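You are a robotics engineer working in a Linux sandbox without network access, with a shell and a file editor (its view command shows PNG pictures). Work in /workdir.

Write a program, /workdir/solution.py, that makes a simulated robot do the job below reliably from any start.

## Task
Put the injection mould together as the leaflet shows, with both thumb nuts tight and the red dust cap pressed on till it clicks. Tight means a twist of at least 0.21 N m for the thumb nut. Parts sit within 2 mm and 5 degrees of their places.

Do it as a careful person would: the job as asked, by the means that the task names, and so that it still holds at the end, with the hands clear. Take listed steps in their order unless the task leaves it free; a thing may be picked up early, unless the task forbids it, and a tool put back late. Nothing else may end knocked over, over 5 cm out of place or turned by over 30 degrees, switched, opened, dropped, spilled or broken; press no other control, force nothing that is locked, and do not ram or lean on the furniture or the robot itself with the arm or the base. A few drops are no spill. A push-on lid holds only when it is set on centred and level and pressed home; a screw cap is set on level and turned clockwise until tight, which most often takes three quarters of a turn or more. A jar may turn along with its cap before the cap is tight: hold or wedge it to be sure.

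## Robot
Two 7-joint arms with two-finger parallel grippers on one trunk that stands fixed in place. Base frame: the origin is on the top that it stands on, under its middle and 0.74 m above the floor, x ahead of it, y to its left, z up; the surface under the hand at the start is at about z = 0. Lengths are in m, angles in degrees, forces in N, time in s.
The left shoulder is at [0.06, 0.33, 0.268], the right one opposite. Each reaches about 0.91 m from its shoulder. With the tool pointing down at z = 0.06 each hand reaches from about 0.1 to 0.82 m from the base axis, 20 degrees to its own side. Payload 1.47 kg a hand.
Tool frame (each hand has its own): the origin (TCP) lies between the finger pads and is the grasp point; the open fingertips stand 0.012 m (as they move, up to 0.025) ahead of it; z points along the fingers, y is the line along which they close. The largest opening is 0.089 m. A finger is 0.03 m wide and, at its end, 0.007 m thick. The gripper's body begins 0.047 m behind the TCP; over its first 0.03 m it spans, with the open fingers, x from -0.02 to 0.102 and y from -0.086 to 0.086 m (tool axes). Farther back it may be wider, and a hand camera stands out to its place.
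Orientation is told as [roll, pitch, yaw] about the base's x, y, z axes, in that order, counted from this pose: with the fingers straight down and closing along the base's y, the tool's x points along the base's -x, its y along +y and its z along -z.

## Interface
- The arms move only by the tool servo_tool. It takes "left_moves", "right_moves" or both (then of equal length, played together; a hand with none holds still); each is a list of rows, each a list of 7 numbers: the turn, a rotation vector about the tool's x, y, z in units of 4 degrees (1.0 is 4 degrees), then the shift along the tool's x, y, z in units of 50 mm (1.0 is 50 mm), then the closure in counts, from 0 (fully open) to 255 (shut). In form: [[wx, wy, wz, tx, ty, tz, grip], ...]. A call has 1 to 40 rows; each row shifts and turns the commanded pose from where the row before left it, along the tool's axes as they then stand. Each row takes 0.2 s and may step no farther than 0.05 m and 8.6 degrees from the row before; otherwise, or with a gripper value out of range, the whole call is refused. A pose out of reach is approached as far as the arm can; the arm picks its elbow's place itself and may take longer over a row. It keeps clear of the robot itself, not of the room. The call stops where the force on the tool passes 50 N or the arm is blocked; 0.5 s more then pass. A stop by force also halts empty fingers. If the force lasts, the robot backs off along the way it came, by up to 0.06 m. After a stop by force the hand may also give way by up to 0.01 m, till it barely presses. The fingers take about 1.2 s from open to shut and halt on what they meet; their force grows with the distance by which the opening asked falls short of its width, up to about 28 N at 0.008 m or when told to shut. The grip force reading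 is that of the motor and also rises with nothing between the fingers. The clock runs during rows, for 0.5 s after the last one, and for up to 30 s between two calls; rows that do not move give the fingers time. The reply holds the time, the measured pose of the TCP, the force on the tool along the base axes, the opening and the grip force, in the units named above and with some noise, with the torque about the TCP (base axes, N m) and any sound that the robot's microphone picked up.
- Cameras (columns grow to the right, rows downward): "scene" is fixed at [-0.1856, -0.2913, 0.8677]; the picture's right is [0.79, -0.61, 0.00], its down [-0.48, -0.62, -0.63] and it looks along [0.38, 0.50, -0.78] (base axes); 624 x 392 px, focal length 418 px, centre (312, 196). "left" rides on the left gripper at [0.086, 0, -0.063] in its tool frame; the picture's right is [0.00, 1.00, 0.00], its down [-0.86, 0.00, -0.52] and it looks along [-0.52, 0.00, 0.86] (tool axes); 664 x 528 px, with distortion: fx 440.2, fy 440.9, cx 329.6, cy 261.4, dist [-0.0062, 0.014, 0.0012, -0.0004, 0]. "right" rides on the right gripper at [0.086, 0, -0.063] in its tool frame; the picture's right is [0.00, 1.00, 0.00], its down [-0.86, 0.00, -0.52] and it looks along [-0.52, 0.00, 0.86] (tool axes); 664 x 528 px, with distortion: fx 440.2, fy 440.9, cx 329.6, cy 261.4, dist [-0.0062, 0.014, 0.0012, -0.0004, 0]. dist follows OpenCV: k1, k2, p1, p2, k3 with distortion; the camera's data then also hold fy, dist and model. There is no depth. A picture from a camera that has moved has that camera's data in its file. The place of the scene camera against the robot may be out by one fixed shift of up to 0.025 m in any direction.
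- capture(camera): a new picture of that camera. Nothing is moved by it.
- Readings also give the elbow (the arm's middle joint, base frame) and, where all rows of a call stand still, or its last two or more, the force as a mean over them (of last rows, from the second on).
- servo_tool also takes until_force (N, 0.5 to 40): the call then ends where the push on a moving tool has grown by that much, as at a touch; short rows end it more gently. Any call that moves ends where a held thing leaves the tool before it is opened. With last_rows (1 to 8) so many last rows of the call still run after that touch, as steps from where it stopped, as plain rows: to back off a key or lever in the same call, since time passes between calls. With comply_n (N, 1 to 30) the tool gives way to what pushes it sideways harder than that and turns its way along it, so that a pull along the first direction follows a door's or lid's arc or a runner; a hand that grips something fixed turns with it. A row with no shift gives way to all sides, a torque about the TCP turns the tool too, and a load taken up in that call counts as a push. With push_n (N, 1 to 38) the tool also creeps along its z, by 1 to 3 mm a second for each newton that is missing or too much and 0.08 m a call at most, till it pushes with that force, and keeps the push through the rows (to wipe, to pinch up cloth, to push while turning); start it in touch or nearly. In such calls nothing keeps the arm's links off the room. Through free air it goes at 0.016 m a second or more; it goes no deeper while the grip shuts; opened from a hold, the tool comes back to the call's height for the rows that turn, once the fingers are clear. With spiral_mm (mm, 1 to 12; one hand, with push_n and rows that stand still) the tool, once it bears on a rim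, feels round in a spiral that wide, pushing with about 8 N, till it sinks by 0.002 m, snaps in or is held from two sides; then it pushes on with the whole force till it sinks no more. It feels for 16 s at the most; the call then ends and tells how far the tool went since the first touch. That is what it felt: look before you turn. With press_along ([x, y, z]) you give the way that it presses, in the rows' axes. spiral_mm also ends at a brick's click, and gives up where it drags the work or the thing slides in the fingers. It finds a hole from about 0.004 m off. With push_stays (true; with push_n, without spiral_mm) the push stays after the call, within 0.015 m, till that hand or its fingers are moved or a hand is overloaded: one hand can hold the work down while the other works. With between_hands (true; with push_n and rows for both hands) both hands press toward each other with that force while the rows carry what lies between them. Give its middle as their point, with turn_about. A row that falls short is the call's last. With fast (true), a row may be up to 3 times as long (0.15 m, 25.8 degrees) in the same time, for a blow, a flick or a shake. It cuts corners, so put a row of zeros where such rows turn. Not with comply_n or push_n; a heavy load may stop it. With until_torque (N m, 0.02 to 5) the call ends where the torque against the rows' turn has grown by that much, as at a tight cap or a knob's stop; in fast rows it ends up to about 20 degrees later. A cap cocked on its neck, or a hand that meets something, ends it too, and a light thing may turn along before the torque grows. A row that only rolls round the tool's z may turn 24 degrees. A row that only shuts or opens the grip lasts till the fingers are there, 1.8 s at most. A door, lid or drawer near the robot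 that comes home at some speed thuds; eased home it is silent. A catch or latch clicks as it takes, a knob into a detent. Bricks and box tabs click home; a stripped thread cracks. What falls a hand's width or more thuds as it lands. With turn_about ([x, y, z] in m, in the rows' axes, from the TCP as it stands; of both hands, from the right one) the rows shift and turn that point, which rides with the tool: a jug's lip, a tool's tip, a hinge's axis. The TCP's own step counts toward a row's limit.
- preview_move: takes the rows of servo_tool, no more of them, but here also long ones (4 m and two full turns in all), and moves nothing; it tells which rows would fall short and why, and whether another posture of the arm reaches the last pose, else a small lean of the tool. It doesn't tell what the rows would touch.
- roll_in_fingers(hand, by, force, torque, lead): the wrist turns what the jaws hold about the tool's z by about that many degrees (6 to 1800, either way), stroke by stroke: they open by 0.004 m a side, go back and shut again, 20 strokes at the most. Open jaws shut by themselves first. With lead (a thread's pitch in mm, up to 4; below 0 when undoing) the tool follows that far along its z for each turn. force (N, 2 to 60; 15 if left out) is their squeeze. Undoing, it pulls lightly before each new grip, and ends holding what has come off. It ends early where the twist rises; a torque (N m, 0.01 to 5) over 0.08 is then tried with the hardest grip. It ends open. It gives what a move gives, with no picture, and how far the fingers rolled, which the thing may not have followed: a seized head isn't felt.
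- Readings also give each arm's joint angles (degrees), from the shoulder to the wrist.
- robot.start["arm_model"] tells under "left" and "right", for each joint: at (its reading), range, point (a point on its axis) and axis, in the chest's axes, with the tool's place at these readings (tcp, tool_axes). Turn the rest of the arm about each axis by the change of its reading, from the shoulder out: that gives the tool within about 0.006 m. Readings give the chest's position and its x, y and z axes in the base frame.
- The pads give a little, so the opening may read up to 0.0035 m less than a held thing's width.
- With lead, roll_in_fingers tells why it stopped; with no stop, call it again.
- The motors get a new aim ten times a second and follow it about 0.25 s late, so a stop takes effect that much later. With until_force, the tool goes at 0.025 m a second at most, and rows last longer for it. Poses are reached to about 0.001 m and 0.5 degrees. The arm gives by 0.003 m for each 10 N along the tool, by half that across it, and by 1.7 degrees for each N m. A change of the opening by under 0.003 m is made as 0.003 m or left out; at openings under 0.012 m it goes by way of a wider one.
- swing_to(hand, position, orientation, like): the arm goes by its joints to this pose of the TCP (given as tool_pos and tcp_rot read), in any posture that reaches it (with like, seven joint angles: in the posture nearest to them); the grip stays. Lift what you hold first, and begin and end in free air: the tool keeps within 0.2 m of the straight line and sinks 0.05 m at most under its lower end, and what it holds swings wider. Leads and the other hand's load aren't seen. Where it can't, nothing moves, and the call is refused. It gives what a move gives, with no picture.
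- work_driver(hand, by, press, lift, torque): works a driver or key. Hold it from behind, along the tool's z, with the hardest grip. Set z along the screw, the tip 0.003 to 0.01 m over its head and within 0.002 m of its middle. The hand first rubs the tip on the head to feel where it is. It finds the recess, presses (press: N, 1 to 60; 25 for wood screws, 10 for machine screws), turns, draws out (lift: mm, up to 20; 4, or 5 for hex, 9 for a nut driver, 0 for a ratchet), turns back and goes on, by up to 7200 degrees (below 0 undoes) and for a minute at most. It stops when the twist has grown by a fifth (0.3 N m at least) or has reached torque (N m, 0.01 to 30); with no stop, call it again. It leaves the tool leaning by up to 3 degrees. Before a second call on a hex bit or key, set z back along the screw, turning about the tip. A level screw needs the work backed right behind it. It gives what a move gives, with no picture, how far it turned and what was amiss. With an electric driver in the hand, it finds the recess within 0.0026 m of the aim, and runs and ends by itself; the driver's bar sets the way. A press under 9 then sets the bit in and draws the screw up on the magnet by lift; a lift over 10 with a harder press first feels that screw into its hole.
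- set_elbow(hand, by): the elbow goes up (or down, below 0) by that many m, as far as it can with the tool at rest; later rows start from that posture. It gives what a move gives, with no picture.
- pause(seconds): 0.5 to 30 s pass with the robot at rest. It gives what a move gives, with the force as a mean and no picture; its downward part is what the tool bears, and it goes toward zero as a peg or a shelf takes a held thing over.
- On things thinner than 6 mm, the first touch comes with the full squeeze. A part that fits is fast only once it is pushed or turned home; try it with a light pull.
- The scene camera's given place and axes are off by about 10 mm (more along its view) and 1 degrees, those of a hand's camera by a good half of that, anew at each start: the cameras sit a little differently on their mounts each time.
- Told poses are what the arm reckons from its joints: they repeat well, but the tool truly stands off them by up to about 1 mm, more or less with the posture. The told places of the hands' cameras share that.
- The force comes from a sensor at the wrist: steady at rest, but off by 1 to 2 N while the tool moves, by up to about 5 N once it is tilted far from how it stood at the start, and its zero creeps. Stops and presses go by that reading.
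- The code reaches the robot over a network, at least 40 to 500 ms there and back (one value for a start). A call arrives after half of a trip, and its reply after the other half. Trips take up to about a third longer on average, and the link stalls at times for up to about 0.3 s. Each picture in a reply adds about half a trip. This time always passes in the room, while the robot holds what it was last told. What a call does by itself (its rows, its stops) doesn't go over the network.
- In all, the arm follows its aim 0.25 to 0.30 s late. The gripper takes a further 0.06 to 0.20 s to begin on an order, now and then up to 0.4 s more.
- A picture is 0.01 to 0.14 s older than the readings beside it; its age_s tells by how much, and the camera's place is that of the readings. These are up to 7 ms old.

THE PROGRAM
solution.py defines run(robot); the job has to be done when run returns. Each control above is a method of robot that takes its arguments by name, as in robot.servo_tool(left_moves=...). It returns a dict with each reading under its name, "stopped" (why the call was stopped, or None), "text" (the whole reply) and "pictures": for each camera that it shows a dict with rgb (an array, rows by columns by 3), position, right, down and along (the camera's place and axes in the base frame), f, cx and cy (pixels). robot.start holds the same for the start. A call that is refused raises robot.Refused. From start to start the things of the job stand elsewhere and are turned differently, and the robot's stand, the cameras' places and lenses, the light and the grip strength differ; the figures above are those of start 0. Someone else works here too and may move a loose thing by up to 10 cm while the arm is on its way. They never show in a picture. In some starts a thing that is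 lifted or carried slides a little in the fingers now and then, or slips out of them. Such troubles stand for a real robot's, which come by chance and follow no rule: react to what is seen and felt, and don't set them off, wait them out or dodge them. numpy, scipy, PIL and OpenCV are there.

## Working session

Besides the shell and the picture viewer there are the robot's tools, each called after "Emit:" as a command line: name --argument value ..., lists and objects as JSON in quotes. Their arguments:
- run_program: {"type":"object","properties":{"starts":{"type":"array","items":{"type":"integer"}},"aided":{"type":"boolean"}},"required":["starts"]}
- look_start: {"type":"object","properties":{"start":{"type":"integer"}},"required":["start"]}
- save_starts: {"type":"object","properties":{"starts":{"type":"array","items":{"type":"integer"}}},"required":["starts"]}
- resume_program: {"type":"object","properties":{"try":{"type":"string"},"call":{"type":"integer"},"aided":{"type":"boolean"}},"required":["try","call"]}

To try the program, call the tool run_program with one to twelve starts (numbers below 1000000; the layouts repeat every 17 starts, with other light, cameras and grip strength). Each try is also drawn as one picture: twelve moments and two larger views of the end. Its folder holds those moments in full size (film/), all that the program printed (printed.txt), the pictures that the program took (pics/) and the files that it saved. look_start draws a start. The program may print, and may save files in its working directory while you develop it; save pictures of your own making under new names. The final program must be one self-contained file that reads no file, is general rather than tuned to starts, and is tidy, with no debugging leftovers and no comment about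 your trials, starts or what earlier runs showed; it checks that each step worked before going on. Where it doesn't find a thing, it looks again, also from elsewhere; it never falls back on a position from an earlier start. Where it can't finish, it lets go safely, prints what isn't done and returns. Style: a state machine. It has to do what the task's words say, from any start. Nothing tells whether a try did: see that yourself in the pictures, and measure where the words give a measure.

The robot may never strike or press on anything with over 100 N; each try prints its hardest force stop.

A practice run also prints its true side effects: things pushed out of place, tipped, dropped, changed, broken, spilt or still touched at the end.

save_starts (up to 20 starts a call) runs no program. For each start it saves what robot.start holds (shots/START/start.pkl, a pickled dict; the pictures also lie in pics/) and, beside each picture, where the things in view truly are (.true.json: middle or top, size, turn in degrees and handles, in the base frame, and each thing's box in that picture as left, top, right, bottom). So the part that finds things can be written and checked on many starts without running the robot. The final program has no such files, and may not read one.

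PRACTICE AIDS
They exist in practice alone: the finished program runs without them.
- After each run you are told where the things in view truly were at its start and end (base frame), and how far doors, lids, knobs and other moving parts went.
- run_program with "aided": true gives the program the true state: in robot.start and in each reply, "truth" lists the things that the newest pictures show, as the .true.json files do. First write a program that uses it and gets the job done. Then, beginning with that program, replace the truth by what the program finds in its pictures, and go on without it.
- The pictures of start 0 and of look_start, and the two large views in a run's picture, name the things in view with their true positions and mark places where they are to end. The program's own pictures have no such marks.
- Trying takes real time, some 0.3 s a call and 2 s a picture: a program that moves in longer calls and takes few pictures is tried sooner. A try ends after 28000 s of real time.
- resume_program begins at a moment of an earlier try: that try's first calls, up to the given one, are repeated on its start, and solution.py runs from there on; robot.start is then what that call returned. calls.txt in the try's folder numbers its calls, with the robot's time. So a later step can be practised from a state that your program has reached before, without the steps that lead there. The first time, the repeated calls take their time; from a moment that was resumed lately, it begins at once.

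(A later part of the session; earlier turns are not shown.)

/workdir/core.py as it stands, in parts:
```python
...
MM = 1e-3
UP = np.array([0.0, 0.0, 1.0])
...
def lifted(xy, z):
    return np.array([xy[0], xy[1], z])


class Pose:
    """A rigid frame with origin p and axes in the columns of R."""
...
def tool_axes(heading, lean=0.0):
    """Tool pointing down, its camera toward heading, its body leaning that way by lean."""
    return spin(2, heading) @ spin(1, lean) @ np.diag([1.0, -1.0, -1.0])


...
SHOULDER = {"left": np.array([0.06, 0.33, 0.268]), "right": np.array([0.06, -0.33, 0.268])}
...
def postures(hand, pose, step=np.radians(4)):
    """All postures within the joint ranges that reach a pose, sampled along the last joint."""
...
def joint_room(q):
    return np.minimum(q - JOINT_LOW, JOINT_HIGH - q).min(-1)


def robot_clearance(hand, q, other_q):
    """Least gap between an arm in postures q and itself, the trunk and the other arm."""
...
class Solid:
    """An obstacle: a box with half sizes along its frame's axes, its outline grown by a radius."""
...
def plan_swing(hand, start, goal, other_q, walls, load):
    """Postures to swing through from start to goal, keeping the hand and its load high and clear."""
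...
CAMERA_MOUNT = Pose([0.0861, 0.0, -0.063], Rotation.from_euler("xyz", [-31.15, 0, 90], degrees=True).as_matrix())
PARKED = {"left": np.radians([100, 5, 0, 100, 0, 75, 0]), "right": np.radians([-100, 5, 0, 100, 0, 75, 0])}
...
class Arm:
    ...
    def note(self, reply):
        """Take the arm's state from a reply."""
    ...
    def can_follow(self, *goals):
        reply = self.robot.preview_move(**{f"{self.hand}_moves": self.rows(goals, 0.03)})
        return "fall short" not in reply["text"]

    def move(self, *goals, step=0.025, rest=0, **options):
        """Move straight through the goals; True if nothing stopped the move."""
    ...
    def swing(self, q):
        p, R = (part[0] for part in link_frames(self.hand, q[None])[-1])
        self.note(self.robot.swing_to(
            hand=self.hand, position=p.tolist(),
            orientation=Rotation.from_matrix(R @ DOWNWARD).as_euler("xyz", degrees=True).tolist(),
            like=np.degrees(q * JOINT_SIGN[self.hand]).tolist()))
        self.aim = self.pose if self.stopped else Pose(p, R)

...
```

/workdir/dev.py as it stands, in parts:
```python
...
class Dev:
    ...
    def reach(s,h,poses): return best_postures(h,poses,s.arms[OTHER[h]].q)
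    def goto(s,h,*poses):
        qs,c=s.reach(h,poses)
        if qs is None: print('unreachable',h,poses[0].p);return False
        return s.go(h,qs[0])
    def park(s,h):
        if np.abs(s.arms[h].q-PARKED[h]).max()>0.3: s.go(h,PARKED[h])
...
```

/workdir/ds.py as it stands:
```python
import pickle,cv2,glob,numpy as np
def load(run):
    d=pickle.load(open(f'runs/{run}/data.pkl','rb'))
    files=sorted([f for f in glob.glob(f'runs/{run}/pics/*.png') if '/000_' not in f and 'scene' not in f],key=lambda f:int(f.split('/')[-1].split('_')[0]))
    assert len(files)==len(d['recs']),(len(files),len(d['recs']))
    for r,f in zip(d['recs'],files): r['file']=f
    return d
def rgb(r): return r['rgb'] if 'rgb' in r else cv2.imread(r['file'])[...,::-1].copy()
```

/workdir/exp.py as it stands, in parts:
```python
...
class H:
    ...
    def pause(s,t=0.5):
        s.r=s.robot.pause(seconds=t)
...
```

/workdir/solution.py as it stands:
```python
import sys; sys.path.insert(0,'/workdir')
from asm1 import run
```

View /workdir/tmp/m.png

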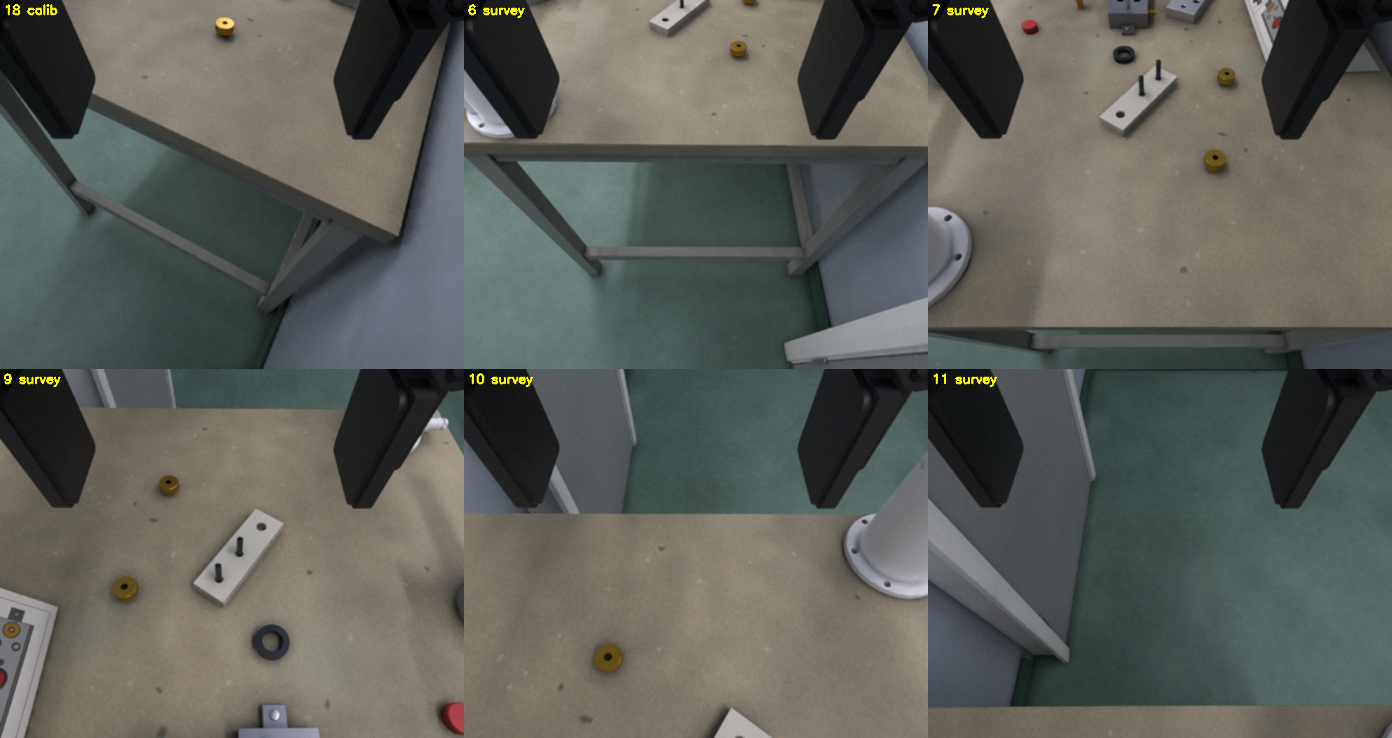

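```bash
cd /workdir && python3 - <<'E'
from ds import *
from core import *
d=load('007_start2')
def ray(i,u,v,z,s=0.7,col=0,row=0):
    r=d['recs'][i];cam=Pose(r['p'],r['R'])@CAMERA_MOUNT
    u=663-(u-col*464)/s;v=527-(v-row*369)/s
    w=cam.R@[(u-r['cx'])/r['f'],(v-r['cy'])/r['fy'],1];return (cam.p+w*(z-cam.p[2])/w[2]).round(3)
print('door foot',ray(11,1068,655,-0.74,col=2,row=1),ray(11,1093,478,-0.74,col=2,row=1),'wall foot',ray(11,1022,680,-0.74,col=2,row=1))
print('table corner',ray(18,398,237,0),ray(18,455,10,0))
E
cat > expA.py <<'E'
from dev import *
import os
def run(robot):
    s=int(os.getcwd().split('start')[-1]);sys.stdout=open('log.txt','w',buffering=1)
    d=Dev(robot);d.walls=[Solid(Pose([0.75,0,0]),[0.3,2,0.25]),Solid(Pose([1.62,0,0]),[1,3,3])]
    for h in('left','right'): d.park(h)
    {3:A,6:B,5:C}[s](d)
def trysw(d,h,q):
    try: d.arms[h].swing(q);return 'ok dev %s'%np.degrees(d.arms[h].q-q)
    except d.robot.Refused as e: return 'REF '+str(e)[:40]
def A(d):
    h='right';a=d.arms[h];S=SHOULDER[h]
    for az in(-20,45):
      e=np.array([np.cos(np.radians(az)),np.sin(np.radians(az)),0])
      for rel in(0,60,-60,110,-110):
        R=tool_axes(np.radians(az+rel));P=lambda r,z=0.15:Pose(lifted(S+e*r,z),R)
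        d.goto(h,P(0.3))
        qs,c=d.reach(h,[P(0.19),P(0.15),P(0.12),P(0.12,0.09),P(0.12,0.04)])
        if qs is None: print(az,rel,'none');continue
        print(az,rel,'from',np.degrees(a.q),'to',np.degrees(qs[0]),'clr',robot_clearance(h,qs,d.arms['left'].q)*1e3)
        r=trysw(d,h,qs[0]);print('   direct',r)
        if r[0]=='R':
            path=plan_swing(h,a.q,qs[0],d.arms['left'].q,d.walls,np.zeros((0,4)))
            for w in path: print('     leg',np.degrees(w),trysw(d,h,w))
            if np.abs(a.q-qs[0]).max()>0.5: continue
        for r in(0.15,0.135,0.12,0.11,0.10):
            ok=a.can_follow(P(r));t=d.robot.last['text'][:150]
            ok2=a.can_follow(P(r),P(r,0.025));t2=d.robot.last['text'][:230]
            print('   r',r,ok,ok2,'' if ok2 else t2)
        a.move(P(0.125),P(0.125,0.09));print('   in',a.stopped,(a.pose.p-a.aim.p)*1e3,np.degrees(a.q),robot_clearance(h,a.q[None],d.arms['left'].q)*1e3)
        a.move(P(0.125),P(0.19));print('   out',a.stopped,(a.pose.p-a.aim.p)*1e3,np.degrees(a.q))
        qs,c=d.reach(h,[P(0.3)]);print('   back',trysw(d,h,qs[0]))
def B(d):
    h='right';a=d.arms[h];R=tool_axes(np.pi/2);p=np.array([0.28,-0.05,0.14])
    d.goto(h,Pose(p,R));np.set_printoptions(precision=2)
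    def log(t):
        e0=(a.pose.p-a.aim.p)*1e3;a.note(d.robot.pause(seconds=0.5));print(t,'cmd',(a.aim.p-p)*1e3,'err',e0,(a.pose.p-a.aim.p)*1e3,np.degrees(a.q))
    for ax in(0,1):
        for k in list(range(0,8))+list(range(8,-3,-1)):
            a.move(Pose(p+np.eye(3)[ax]*k*0.0003,R));log('step')
    for rep in range(3):
        for z in(0,-10,-20,-25,-30,-35,-40,-20):
            a.move(Pose(p+UP*z*MM+[0.004*rep,0,0],R),step=0.005);log('z')
def C(d):
    h='right';a=d.arms[h];R=tool_axes(np.pi/2);np.set_printoptions(precision=2);rng=np.random.default_rng(1)
    for rep in range(10):
        p=np.array([0.28,rng.uniform(-0.2,0.2),0.13]);d.goto(h,Pose(p+UP*0.06,R));fix=np.zeros(3)
        out=[]
        for z in(20,8,4,2,0,-4):
            a.move(Pose(p+UP*z*MM+fix,R),rest=2);e=a.pose.p-p-UP*z*MM;out.append(e[:2]*1e3);fix[:2]-=e[:2]*(0.7 if rep%2 else 0)
        print(rep%2,*out)
E
echo "import sys; sys.path.insert(0,'/workdir')
from expA import run" > solution.py
```

```text
door foot [ 0.651 -0.616 -0.74 ] [ 0.657 -1.449 -0.74 ] wall foot [ 0.79  -0.536 -0.74 ]
table corner [ 0.725 -0.417  0.   ] [0.726 0.066 0.   ]
```

Emit:
run_program --starts '[3,6,5]'

```text
start 3: the program ran to its end; ended at 194 s after 164 calls; force stops 0; side effects: none; picture: runs/008_start3/film.png
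truly, at the start (base frame, m): guide pillar middle [0.201, 0.322, 0.021], turned -137.0 degrees; guide pillar middle [0.458, 0.184, 0.021], turned 35.0 degrees; guide pillar middle [0.408, 0.089, 0.021], turned -91.0 degrees; guide pillar middle [0.44, 0.141, 0.021], turned 103.0 degrees; core insert middle [0.123, 0.239, 0.016], turned 20.0 degrees; core pin middle [0.265, -0.319, 0.027], turned -82.0 degrees; core insert middle [0.406, 0.205, 0.016], turned -96.0 degrees; core pin middle [0.271, -0.363, 0.027], turned -82.0 degrees; cavity plate middle [0.368, -0.092, 0.01], turned -86.0 degrees; sprue bush middle [0.338, -0.4, 0.02], turned 70.0 degrees; locating ring middle [0.173, -0.367, 0.005], turned -124.0 degrees; dust cap middle [0.455, -0.18, 0.006], turned 27.0 degrees; thumb nut middle [0.46, 0.07, 0.009], turned -129.0 degrees; thumb nut middle [0.375, -0.293, 0.009], turned -141.0 degrees; mould leaflet middle [0.609, -0.034, 0.133], turned -89.0 degrees; pillar block middle [0.26, 0.205, 0.008], turned -90.0 degrees
truly, at the end (base frame, m): guide pillar middle [0.201, 0.322, 0.021], turned -137.0 degrees; guide pillar middle [0.458, 0.184, 0.021], turned 35.0 degrees; guide pillar middle [0.408, 0.089, 0.021], turned -91.0 degrees; guide pillar middle [0.44, 0.141, 0.021], turned 103.0 degrees; core insert middle [0.123, 0.239, 0.016], turned 20.0 degrees; core insert middle [0.406, 0.205, 0.016], turned -96.0 degrees; cavity plate middle [0.368, -0.092, 0.01], turned -86.0 degrees; locating ring middle [0.173, -0.367, 0.005], turned -124.0 degrees; dust cap middle [0.455, -0.18, 0.006], turned 27.0 degrees; thumb nut middle [0.46, 0.07, 0.009], turned -129.0 degrees; pin block middle [0.272, -0.367, 0.008], turned -82.0 degrees; mould leaflet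 middle [0.609, -0.034, 0.133], turned -89.0 degrees; pillar block middle [0.26, 0.205, 0.008], turned -90.0 degrees

start 6: the program ran to its end; ended at 173 s after 138 calls; force stops 0; side effects: none; picture: runs/008_start6/film.png
truly, at the start (base frame, m): guide pillar middle [0.17, 0.264, 0.021], turned 170.0 degrees; guide pillar middle [0.185, 0.012, 0.021], turned 135.0 degrees; guide pillar middle [0.149, 0.004, 0.021], turned 39.0 degrees; guide pillar middle [0.484, 0.177, 0.021], turned 124.0 degrees; core insert middle [0.338, 0.171, 0.016], turned 129.0 degrees; core pin middle [0.33, -0.32, 0.027], turned -111.0 degrees; core insert middle [0.5, 0.118, 0.016], turned -178.0 degrees; core pin middle [0.315, -0.361, 0.027], turned -111.0 degrees; cavity plate middle [0.368, -0.073, 0.01], turned -90.0 degrees; sprue bush middle [0.344, -0.244, 0.02], turned 58.0 degrees; locating ring middle [0.459, -0.409, 0.005], turned 112.0 degrees; dust cap middle [0.439, -0.136, 0.006], turned -52.0 degrees; thumb nut middle [0.231, -0.209, 0.009], turned -70.0 degrees; thumb nut middle [0.358, -0.505, 0.009], turned -103.0 degrees; mould leaflet middle [0.6, -0.146, 0.133], turned -90.0 degrees; pillar block middle [0.26, 0.205, 0.008], turned -90.0 degrees
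truly, at the end (base frame, m): guide pillar middle [0.17, 0.264, 0.021], turned 170.0 degrees; guide pillar middle [0.185, 0.012, 0.021], turned 135.0 degrees; guide pillar middle [0.149, 0.004, 0.021], turned 39.0 degrees; guide pillar middle [0.484, 0.177, 0.021], turned 124.0 degrees; core insert middle [0.338, 0.171, 0.016], turned 129.0 degrees; core insert middle [0.5, 0.118, 0.016], turned -178.0 degrees; cavity plate middle [0.368, -0.073, 0.01], turned -90.0 degrees; sprue bush middle [0.344, -0.244, 0.02], turned 58.0 degrees; dust cap middle [0.439, -0.136, 0.006], turned -52.0 degrees; thumb nut middle [0.231, -0.209, 0.009], turned -70.0 degrees; pillar block middle [0.26, 0.205, 0.008], turned -90.0 degrees; mould leaflet middle [0.6, -0.146, 0.133], turned -90.0 degrees; pin block middle [0.313, -0.365, 0.008], turned -111.0 degrees; new impeller middle [0.06, 0.555, 0.007], turned -90.0 degrees

start 5: the program ran to its end; ended at 132 s after 79 calls; force stops 0; side effects: none; picture: runs/008_start5/film.png
truly, at the start (base frame, m): guide pillar middle [0.168, 0.249, 0.021], turned 83.0 degrees; guide pillar middle [0.392, 0.272, 0.021], turned 135.0 degrees; guide pillar middle [0.276, 0.451, 0.021], turned 160.0 degrees; guide pillar middle [0.142, 0.046, 0.021], turned 144.0 degrees; core insert middle [0.183, 0.093, 0.016], turned 3.0 degrees; core insert middle [0.118, 0.136, 0.016], turned -10.0 degrees; cavity plate middle [0.389, -0.062, 0.01], turned 86.0 degrees; sprue bush middle [0.266, -0.187, 0.02], turned 16.0 degrees; locating ring middle [0.432, 0.173, 0.005], turned -33.0 degrees; dust cap middle [0.275, -0.252, 0.006], turned -50.0 degrees; thumb nut middle [0.455, -0.365, 0.009], turned -21.0 degrees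; thumb nut middle [0.4, -0.243, 0.009], turned -45.0 degrees; mould leaflet middle [0.594, -0.105, 0.133], turned -94.0 degrees; pillar block middle [0.26, 0.305, 0.008], turned -90.0 degrees; pin block middle [0.15, -0.123, 0.008], turned -88.0 degrees
truly, at the end (base frame, m): guide pillar middle [0.168, 0.249, 0.021], turned 83.0 degrees; guide pillar middle [0.392, 0.272, 0.021], turned 135.0 degrees; guide pillar middle [0.276, 0.451, 0.021], turned 160.0 degrees; guide pillar middle [0.142, 0.046, 0.021], turned 144.0 degrees; core insert middle [0.183, 0.093, 0.016], turned 3.0 degrees; core insert middle [0.118, 0.136, 0.016], turned -10.0 degrees; core pin middle [0.15, -0.119, 0.027], turned -88.0 degrees; cavity plate middle [0.389, -0.062, 0.01], turned 86.0 degrees; sprue bush middle [0.266, -0.187, 0.02], turned 16.0 degrees; locating ring middle [0.432, 0.173, 0.005], turned -33.0 degrees; dust cap middle [0.275, -0.252, 0.006], turned -50.0 degrees; thumb nut middle [0.455, -0.365, 0.009], turned -21.0 degrees; thumb nut middle [0.4, -0.243, 0.009], turned -45.0 degrees; pin block middle [0.15, -0.123, 0.008], turned -88.0 degrees; mould leaflet middle [0.594, -0.105, 0.133], turned -94.0 degrees; yellow scrap tray middle [0.27, 0.695, 0.013], turned -90.0 degrees
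```

```bash
cd /workdir; cut -c1-300 runs/008_start3/log.txt | grep -v '^  dev'; cat runs/008_start5/log.txt | grep -v '^  dev'
```

```text
-20 0 from [-20.3 -28.    0.2 156.9   0.   51.1  -0.2] to [  35.2  -27.8  -40.5  151.   157.7  -53.  -148. ] clr [89.5 49.1 19.2 20.8 14.5]
   direct ok dev [ 2.1 -1.1 -1.1  0.2 -1.4 -0.5  2. ]
   r 0.15 True True 
   r 0.135 True True 
   r 0.12 False False right hand would fall short: row 3 (row 3: the arm would meet the robot's body; short by 0.013 m and 0.0 degrees; no clear posture reaches the last pose from here; it does with the tool turned by [-6.0, 14.0, 0.0] degrees about th
   r 0.11 False False right hand would fall short: row 3 (row 3: the arm would meet the robot's body; short by 0.023 m and 0.0 degrees; no clear posture reaches the last pose from here; it does with the tool turned by [5.0, 14.0, 0.0] degrees about the
   r 0.1 False False right hand would fall short: row 3, 4 (row 3: the arm would meet the robot's body; short by 0.011 m and 0.0 degrees; no clear posture reaches the last pose from here; it does with the tool turned by [-13.0, 27.0, 0.0] degrees abou
   in None [ 9.  -2.8 59.7] [  32.   -40.9  -30.6  161.2  156.7  -57.8 -139.2] [33.8]
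   out None [ 9.7 -3.5 60. ] [  39.4  -32.8  -39.8  143.1  157.6  -65.2 -145.7]
   back ok dev [-1.1 -0.   1.2 -0.1  0.7  0.1 -0.7]
-20 60 from [-20.3 -28.2   0.4 156.9   0.2  51.2 -60.1] to [ 39.9 -30.  -43.3 151.4 155.  -54.1 156. ] clr [89.4 50.6 22.2 17.5 17.9]
   direct ok dev [-3.7  1.8  2.1 -0.4  2.3  0.9 -3.4]
   r 0.15 True False right hand would fall short: row 7 (row 7: the arm would meet the robot's body; short by 0.006 m and 0.0 degrees; no clear posture reaches the last pose from here; it does with the tool turned by [11.0, 10.0, 0.0] degrees about th
   r 0.135 True False right hand would fall short: row 4, 5, 6, 7 (row 4: the arm would meet the robot's body; short by 0.019 m and 0.0 degrees; no clear posture reaches the last pose from here; it does with the tool turned by [1.0, 15.0, 0.0] degrees 
   r 0.12 False False right hand would fall short: row 3, 4, 5, 6, 7, 8 (row 3: the arm would meet the robot's body; short by 0.013 m and 0.0 degrees; no clear posture reaches the last pose from here)
   r 0.11 False False right hand would fall short: row 3, 4, 5, 6, 7, 8 (row 3: the arm would meet the robot's body; short by 0.022 m and 0.0 degrees; no clear posture reaches the last pose from here)
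   r 0.1 False False right hand would fall short: row 3, 4, 5, 6, 7, 8 (row 3: the arm would meet the robot's body; short by 0.03 m and 0.0 degrees; no clear posture reaches the last pose from here)
   in None [ 7.8 -2.4 60. ] [ 30.3 -40.6 -29.6 161.2 157.6 -57.5 159.4] [34.9]
   out None [ 8.3 -2.9 60.2] [ 12.2 -24.6 -23.2 142.  169.4 -61.4 136. ]
   back ok dev [-0.5  0.1  0.6 -0.1  0.1 -0.1 -0. ]
-20 -60 from [-20.3 -27.8   0.3 156.6   0.   51.4  60.1] to [ 44.3 -32.4 -45.7 151.8 152.2 -55.4 -80. ] clr [89.4 50.6 22.2 17.5 17.9]
   direct ok dev [ 0.6 -0.4 -0.2  0.2 -0.3 -0.2  0.5]
   r 0.15 True True 
   r 0.135 True False right hand would fall short: row 4, 5, 6, 7 (row 4: the arm would meet the robot's body; short by 0.019 m and 0.0 degrees; no clear posture reaches the last pose from here; it does with the tool turned by [-3.0, 15.0, 0.0] degrees
   r 0.12 False False right hand would fall short: row 3, 4, 5, 6, 7, 8 (row 3: the arm would meet the robot's body; short by 0.006 m and 0.0 degrees; no clear posture reaches the last pose from here)
   r 0.11 False False right hand would fall short: row 3, 4, 5, 6, 7, 8 (row 3: the arm would meet the robot's body; short by 0.016 m and 0.0 degrees; no clear posture reaches the last pose from here)
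   r 0.1 False False right hand would fall short: row 4, 5, 6, 7, 8, 9 (row 4: the arm would meet the robot's body; short by 0.023 m and 0.0 degrees; no clear posture reaches the last pose from here)
   in None [-0.3  0.4 53.8] [ 38.9 -46.2 -32.8 164.3 153.  -59.8 -71. ] [24.8]
   out None [-61.3  22.5  -2. ] [ 38.8 -46.7 -32.4 163.8 153.4 -60.8 -71.1]
   back ok dev [-1.6  0.2  1.6 -0.2  0.8  0.1 -0.8]
-20 110 from [ -20.2  -28.1    0.2  156.9    0.    51.2 -109.9] to [ 44.3 -32.4 -45.7 151.8 152.2 -55.4 110. ] clr [86.4 47.5 18.9 14.1 14.5]
   direct ok dev [-3.6  1.5  2.  -0.   1.9  1.1 -2.8]
   r 0.15 True False right hand would fall short: row 4, 5, 6, 7 (row 4: the arm would meet the robot's body; short by 0.004 m and 0.0 degrees; no clear posture reaches the last pose from here; it does with the tool turned by [0.0, 15.0, 0.0] degrees 
   r 0.135 True False right hand would fall short: row 3, 4, 5, 6, 7 (row 3: the arm would meet the robot's body; short by 0.024 m and 0.0 degrees; no clear posture reaches the last pose from here)
   r 0.12 False False right hand would fall short: row 3, 4, 5, 6, 7, 8 (row 3: the arm would meet the robot's body; short by 0.018 m and 0.0 degrees; no clear posture reaches the last pose from here)
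   r 0.11 False False right hand would fall short: row 3, 4, 5, 6, 7, 8 (row 3: the arm would meet the robot's body; short by 0.027 m and 0.0 degrees; no clear posture reaches the last pose from here)
   r 0.1 False False right hand would fall short: row 3, 4, 5, 6, 7, 8, 9 (row 3: the arm would meet the robot's body; short by 0.014 m and 0.0 degrees; no clear posture reaches the last pose from here)
   in None [11.3 -4.5 59.5] [ 34.8 -42.1 -32.4 161.2 154.9 -58.4 113.3] [34.9]
   out None [-50.4  17.9   9.2] [ 34.5 -43.2 -31.5 160.2 155.7 -60.5 112.9]
   back ok dev [ 2.2 -0.  -2.2  0.  -1.4  0.   1. ]
-20 -110 from [-20.2 -28.1   0.3 157.   -0.1  51.2 110. ] to [ 44.3 -32.4 -45.7 151.8 152.2 -55.4 -30. ] clr [86.4 47.5 18.9 14.1 14.5]
   direct ok dev [-0.4 -0.   0.5  0.2 -0.   0.1  0.3]
   r 0.15 True False right hand would fall short: row 4, 5, 6, 7 (row 4: the arm would meet the robot's body; short by 0.005 m and 0.0 degrees; no clear posture reaches the last pose from here; it does with the tool turned by [-1.0, 15.0, 0.0] degrees
   r 0.135 False False right hand would fall short: row 2, 4, 5, 6, 7 (row 2: the arm would meet the robot's body; short by 0.009 m and 0.0 degrees; no clear posture reaches the last pose from here)
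   r 0.12 False False right hand would fall short: row 3, 5, 6, 7, 8 (row 3: the arm would meet the robot's body; short by 0.023 m and 0.0 degrees; no clear posture reaches the last pose from here)
   r 0.11 False False right hand would fall short: row 2, 3, 5, 6, 7, 8 (row 2: the arm would meet the robot's body; short by 0.008 m and 0.0 degrees; no clear posture reaches the last pose from here)
   r 0.1 False False right hand would fall short: row 3, 4, 6, 7, 8, 9 (row 3: the arm would meet the robot's body; short by 0.021 m and 0.0 degrees; no clear posture reaches the last pose from here)
   in None [17.  -6.7 60.3] [ 38.2 -41.7 -35.3 160.2 153.3 -58.8 -25.3] [40.8]
   out None [-43.9  15.7  12.4] [ 38.  -42.9 -34.1 158.8 154.2 -61.4 -25.6]
   back ok dev [-0.8 -0.1  0.8  0.   0.4  0.  -0.3]
45 0 from [ 43.4 -28.2   1.8 157.    0.9  51.2  -0.4] to [ 100.2  -27.8  -40.5  151.   157.7  -53.  -148. ] clr [89.5 49.1 19.2 20.8 14.5]
   direct ok dev [ 1.1 -0.7 -0.6  0.2 -0.6 -0.2  0.8]
   r 0.15 True True 
   r 0.135 True True 
   r 0.12 False False right hand would fall short: row 3 (row 3: the arm would meet the robot's body; short by 0.015 m and 0.0 degrees; no clear posture reaches the last pose from here; it does with the tool turned by [-15.0, 0.0, 0.0] degrees about th
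   r 0.11 False False right hand would fall short: row 3 (row 3: the arm would meet the robot's body; short by 0.024 m and 0.0 degrees; no clear posture reaches the last pose from here; it does with the tool turned by [-15.0, 0.0, 0.0] degrees about th
   r 0.1 False False right hand would fall short: row 3, 4 (row 3: the arm would meet the robot's body; short by 0.013 m and 0.0 degrees; no clear posture reaches the last pose from here; it does with the tool turned by [-11.0, 11.0, 0.0] degrees abou
   in None [ 6.4  6.4 59.3] [  95.5  -40.6  -30.   161.2  157.4  -57.4 -140.6] [33.3]
   out None [ 7.3  6.7 60.3] [ 104.9  -33.4  -40.1  143.1  157.3  -65.4 -145.4]
   back ok dev [-1.4 -0.   1.3  0.2  1.  -0.2 -0.9]
45 60 from [ 45.6 -28.   -0.5 157.   -0.3  51.1 -59.9] to [104.9 -30.  -43.3 151.4 155.  -54.1 156. ] clr [89.4 50.6 22.2 17.5 17.9]
   direct ok dev [ 2.2 -0.9 -1.3  0.2 -1.1 -0.5  1.9]
   r 0.15 True True 
   r 0.135 True False right hand would fall short: row 7 (row 7: the arm would meet the robot's body; short by 0.018 m and 0.0 degrees; another posture of the arm reaches the last pose)
   r 0.12 False False right hand would fall short: row 3, 4, 5, 6, 7, 8 (row 3: the arm would meet the robot's body; short by 0.013 m and 0.0 degrees; no clear posture reaches the last pose from here)
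   r 0.11 False False right hand would fall short: row 3, 4, 5, 6, 7, 8 (row 3: the arm would meet the robot's body; short by 0.022 m and 0.0 degrees; no clear posture reaches the last pose from here)
   r 0.1 False False right hand would fall short: row 3, 4, 5, 6, 7, 8 (row 3: the arm would meet the robot's body; short by 0.03 m and 0.0 degrees; no clear posture reaches the last pose from here)
   in None [ 5.2  5.1 59.9] [100.3 -42.9 -32.1 161.8 155.1 -59.  164.1] [33.8]
   out None [ 5.5  5.8 60. ] [ 79.  -25.2 -24.2 142.3 168.6 -61.5 137.4]
   back ok dev [ 0.1 -0.1  0.   0.1 -0.1 -0.1  0.2]
45 -60 from [ 43.  -28.2   2.1 157.1   1.3  50.9  59. ] to [109.3 -32.4 -45.7 151.8 152.2 -55.4 -80. ] clr [89.4 50.6 22.2 17.5 17.9]
   direct ok dev [-0.2  0.2  0.5  0.2 -0.   0.2  0.3]
   r 0.15 True False right hand would fall short: row 7 (row 7: the arm would meet the robot's body; short by 0.005 m and 0.0 degrees; no clear posture reaches the last pose from here; it does with the tool turned by [-13.0, -8.0, 0.0] degrees about t
   r 0.135 True False right hand would fall short: row 4, 5, 6, 7 (row 4: the arm would meet the robot's body; short by 0.013 m and 0.0 degrees; no clear posture reaches the last pose from here; it does with the tool turned by [-8.0, 13.0, 0.0] degrees
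   r 0.12 False False right hand would fall short: row 3, 4, 5, 6, 7, 8 (row 3: the arm would meet the robot's body; short by 0.007 m and 0.0 degrees; no clear posture reaches the last pose from here)
   r 0.11 False False right hand would fall short: row 3, 4, 5, 6, 7, 8 (row 3: the arm would meet the robot's body; short by 0.017 m and 0.0 degrees; no clear posture reaches the last pose from here)
   r 0.1 False False right hand would fall short: row 3, 4, 5, 6, 7, 8, 9 (row 3: the arm would meet the robot's body; short by 0.004 m and 0.0 degrees; no clear posture reaches the last pose from here)
   in None [-0.5 -0.6 49.5] [112.6 -50.8 -36.9 165.8 148.2 -62.5 -61.9] [23.9]
   out None [-46.4 -46.9  10. ] [112.2 -52.6 -34.6 163.4 150.5 -66.7 -62.9]
   back ok dev [-2.  -0.3  2.2  0.3  1.2 -0.3 -0.7]
45 110 from [  45.6  -28.2   -0.6  157.1   -0.4   50.9 -109.7] to [109.3 -32.4 -45.7 151.8 152.2 -55.4 110. ] clr [86.4 47.5 18.9 14.1 14.5]
   direct ok dev [-4.4  2.5  2.8 -0.2  2.7  1.3 -3.6]
   r 0.15 True False right hand would fall short: row 7 (row 7: the arm would meet the robot's body; short by 0.024 m and 0.0 degrees; no clear posture reaches the last pose from here; it does with the tool turned by [-14.0, 6.0, 0.0] degrees about th
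   r 0.135 True False right hand would fall short: row 3, 4, 5, 6, 7 (row 3: the arm would meet the robot's body; short by 0.025 m and 0.0 degrees; no clear posture reaches the last pose from here; it does with the tool turned by [-27.0, 13.0, 0.0] deg
   r 0.12 False False right hand would fall short: row 3, 4, 5, 6, 7, 8 (row 3: the arm would meet the robot's body; short by 0.018 m and 0.0 degrees; no clear posture reaches the last pose from here)
   r 0.11 False False right hand would fall short: row 3, 4, 5, 6, 7, 8 (row 3: the arm would meet the robot's body; short by 0.027 m and 0.0 degrees; no clear posture reaches the last pose from here)
   r 0.1 False False right hand would fall short: row 3, 4, 5, 6, 7, 8, 9 (row 3: the arm would meet the robot's body; short by 0.016 m and 0.0 degrees; no clear posture reaches the last pose from here)
   in None [ 9.2  8.9 59.7] [ 98.2 -40.5 -31.6 160.7 156.  -57.7 111.4] [36.]
   out None [-36.6 -37.   11.1] [ 99.  -42.2 -31.1 159.6 156.2 -60.5 112.1]
   back ok dev [ 0.8  0.2 -1.  -0.1 -0.3 -0.1  0.3]
45 -110 from [ 41.3 -28.1   3.8 157.    2.2  50.9 108. ] to [109.3 -32.4 -45.7 151.8 152.2 -55.4 -30. ] clr [86.4 47.5 18.9 14.1 14.5]
   direct ok dev [-1.2  0.5  0.9  0.1  0.6  0.5 -0.9]
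   r 0.15 True False right hand would fall short: row 7 (row 7: the arm would meet the robot's body; short by 0.003 m and 0.0 degrees; no clear posture reaches the last pose from here; it does with the tool turned by [-5.0, -14.0, 0.0] degrees about t
   r 0.135 False False right hand would fall short: row 2, 7 (row 2: the arm would meet the robot's body; short by 0.008 m and 0.0 degrees; no clear posture reaches the last pose from here; it does with the tool turned by [-14.0, -6.0, 0.0] degrees abou
   r 0.12 False False right hand would fall short: row 3, 8 (row 3: the arm would meet the robot's body; short by 0.023 m and 0.0 degrees; no clear posture reaches the last pose from here)
   r 0.11 False False right hand would fall short: row 2, 3, 8 (row 2: the arm would meet the robot's body; short by 0.007 m and 0.0 degrees; no clear posture reaches the last pose from here)
   r 0.1 False False right hand would fall short: row 3, 4, 9 (row 3: the arm would meet the robot's body; short by 0.021 m and 0.0 degrees; no clear posture reaches the last pose from here)
   in None [13.6 13.2 60.3] [102.  -41.  -34.6 160.1 153.9 -58.2 -26.1] [41.3]
   out None [13.7 13.6 59.9] [ 60.7 -20.4 -11.9 140.  175.2 -60.1 -63. ]
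   back ok dev [-2.6  0.2  2.6  0.   1.5 -0.1 -1.3]
0 [-0.2   0.17] [-0.4  -0.23] [-0.3   0.17] [-0.2   0.17] [-0.2   0.37] [-0.3   0.07]
1 [-0.5   0.31] [0.5  0.01] [-0.5  -0.49] [ 0.5  -0.19] [0.1  0.91] [ 0.2  -0.49]
0 [-0.4   0.04] [-0.5   0.04] [-0.1   0.14] [0.   0.14] [-0.1   0.24] [-0.1   0.14]
1 [0.3  0.34] [-0.1  -0.26] [ 0.   -0.36] [-0.1  -0.06] [ 0.   -0.26] [0.1  0.34]
0 [-0.2  -0.03] [0.1  0.17] [0.   0.07] [ 0.   -0.13] [-0.1  -0.03] [0.   0.07]
1 [0.2  0.17] [-0.1  -0.23] [ 0.   -0.13] [-0.1   0.17] [0.1  0.47] [0.   0.17]
0 [ 0.2  -0.38] [0.5  0.12] [0.5  0.22] [0.6  0.42] [0.3  0.32] [ 0.   -0.28]
1 [-0.2  -0.38] [0.2  0.22] [0.2  0.02] [0.3  0.32] [-0.7   0.22] [ 0.6  -0.58]
0 [ 0.1  -0.24] [-0.2  -0.24] [-0.1  -0.14] [-0.3  -0.24] [-0.2  -0.24] [-0.1   0.16]
1 [-0.2   0.38] [-0.4  -0.62] [0.4  0.48] [ 0.6  -0.42] [-0.5   0.48] [-0.1  -0.32]
```

```bash
cd /workdir && cat > t8.py <<'E'
from core import *
np.set_printoptions(suppress=True,precision=0,linewidth=170)
h='right';S=SHOULDER[h]
for r in(0.10,0.12,0.14,0.16,0.18,0.20):
  for lean in(0,10,15,20,25,30):
    out=[]
    for z in(0.15,0.025):
        q=postures(h,Pose(lifted(S+[r,0,0],z),tool_axes(0,np.radians(lean))))
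        q=q[(np.abs(q[:,4])<1.0)&(np.abs(q[:,2])<1.0)&(np.abs(q[:,0])<1.5)]
        if not len(q): out.append('-');continue
        c=robot_clearance(h,q,PARKED['left']);i=np.abs(q[:,4]).argmin();j=joint_room(q).argmax()
        out.append(f"{np.degrees(q[i])} clr {c[i]*1e3:.0f} room {np.degrees(joint_room(q[j])):.0f}")
    if out[1]!='-':print(r,lean,*out)
E
python3 t8.py; python3 -c "
import pickle
s=pickle.load(open('shots/0/start.pkl','rb'));print([j['range'] for j in s['arm_model']['right']['joints']] if 'joints' in s['arm_model']['right'] else s['arm_model']['right'].keys()); print(s.keys())"
```

```text
0.1 30 [ -0. -47.   0. 167.   0.  90.   0.] clr 34 room 18 [ -0. -19.   0. 176.   0.  53.   0.] clr 34 room 6
0.12 25 [ -0. -48.   0. 167.   0.  86.   0.] clr 53 room 18 [ -0. -21.   0. 177.   0.  50.   0.] clr 52 room 5
0.12 30 [ -0. -41.   0. 164.   0.  87.   0.] clr 54 room 20 [ -0. -15.   0. 172.   0.  52.   0.] clr 53 room 9
0.14 20 [ -0. -49.   0. 167.   0.  82.   0.] clr 72 room 19 [ -0. -23.   0. 177.   0.  46.   0.] clr 51 room 6
0.14 25 [ -0. -42.   0. 164.   0.  83.   0.] clr 73 room 21 [ -0. -16.   0. 173.   0.  49.   0.] clr 65 room 9
0.14 30 [ -0. -35.   0. 161.   0.  85.   0.] clr 74 room 23 [ -0. -11.   0. 169.   0.  52.   0.] clr 73 room 13
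0.16 15 [ -0. -50.   0. 167.   0.  77.   0.] clr 81 room 20 [ -0. -23.   0. 178.   0.  41.   0.] clr 49 room 5
0.16 20 [ -0. -43.   0. 164.   0.  79.   0.] clr 92 room 21 [ -0. -18.   0. 173.   0.  44.   0.] clr 63 room 9
0.16 25 [ -0. -36.   0. 161.   0.  81.   0.] clr 93 room 23 [ -0. -12.   0. 169.   0.  48.   0.] clr 77 room 13
0.16 30 [ -0. -30.   0. 157.   0.  83.   0.] clr 94 room 26 [ -0.  -7.   0. 165.   0.  52.   0.] clr 91 room 16
0.18 10 [ -0. -50.   0. 168.   0.  72.   0.] clr 81 room 19 [ 12. -24. -17. 178. -13.  36.   8.] clr 48 room 5
0.18 15 [ -0. -43.   0. 164.   0.  74.   0.] clr 92 room 22 [ -0. -18.   0. 174.   0.  40.   0.] clr 62 room 9
0.18 20 [ -0. -37.   0. 161.   0.  76.   0.] clr 103 room 24 [ -0. -13.   0. 169.   0.  44.   0.] clr 76 room 12
0.18 25 [ -0. -31.   0. 157.   0.  79.   0.] clr 113 room 26 [ -0.  -8.   0. 165.   0.  48.   0.] clr 89 room 16
0.18 30 [ -0. -25.   0. 154.   0.  81.   0.] clr 113 room 28 [ -0.  -3.   0. 161.   0.  53.   0.] clr 103 room 20
0.2 10 [ -0. -44.   0. 165.   0.  69.   0.] clr 91 room 22 [ -0. -18.   0. 174.   0.  34.   0.] clr 60 room 8
0.2 15 [ -0. -38.   0. 161.   0.  72.   0.] clr 102 room 24 [ -0. -14.   0. 170.   0.  39.   0.] clr 74 room 12
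0.2 20 [ -0. -32.   0. 158.   0.  74.   0.] clr 113 room 26 [ -0.  -9.   0. 166.   0.  44.   0.] clr 88 room 16
0.2 25 [ -0. -26.   0. 154.   0.  77.   0.] clr 123 room 29 [ -0.  -5.   0. 161.   0.  48.   0.] clr 102 room 20
0.2 30 [ -0. -21.   0. 151.   0.  80.   0.] clr 132 room 32 [ -0.  -0.   0. 157.   0.  53.   0.] clr 115 room 24
dict_keys(['at', 'range', 'point', 'axis', 'slides', 'tcp', 'tool_axes'])
dict_keys(['stopped', 'text', 'time_s', 'left_tool_pos', 'left_tcp_rot', 'left_contact_force', 'left_moment', 'left_opening', 'left_grip_force', 'left_joint angles', 'left_elbow', 'right_tool_pos', 'right_tcp_rot', 'right_contact_force', 'right_moment', 'right_opening', 'right_grip_force', 'right_joint angles', 'right_elbow', 'chest position', 'chest axes', 'pictures', 'arm_model'])
```

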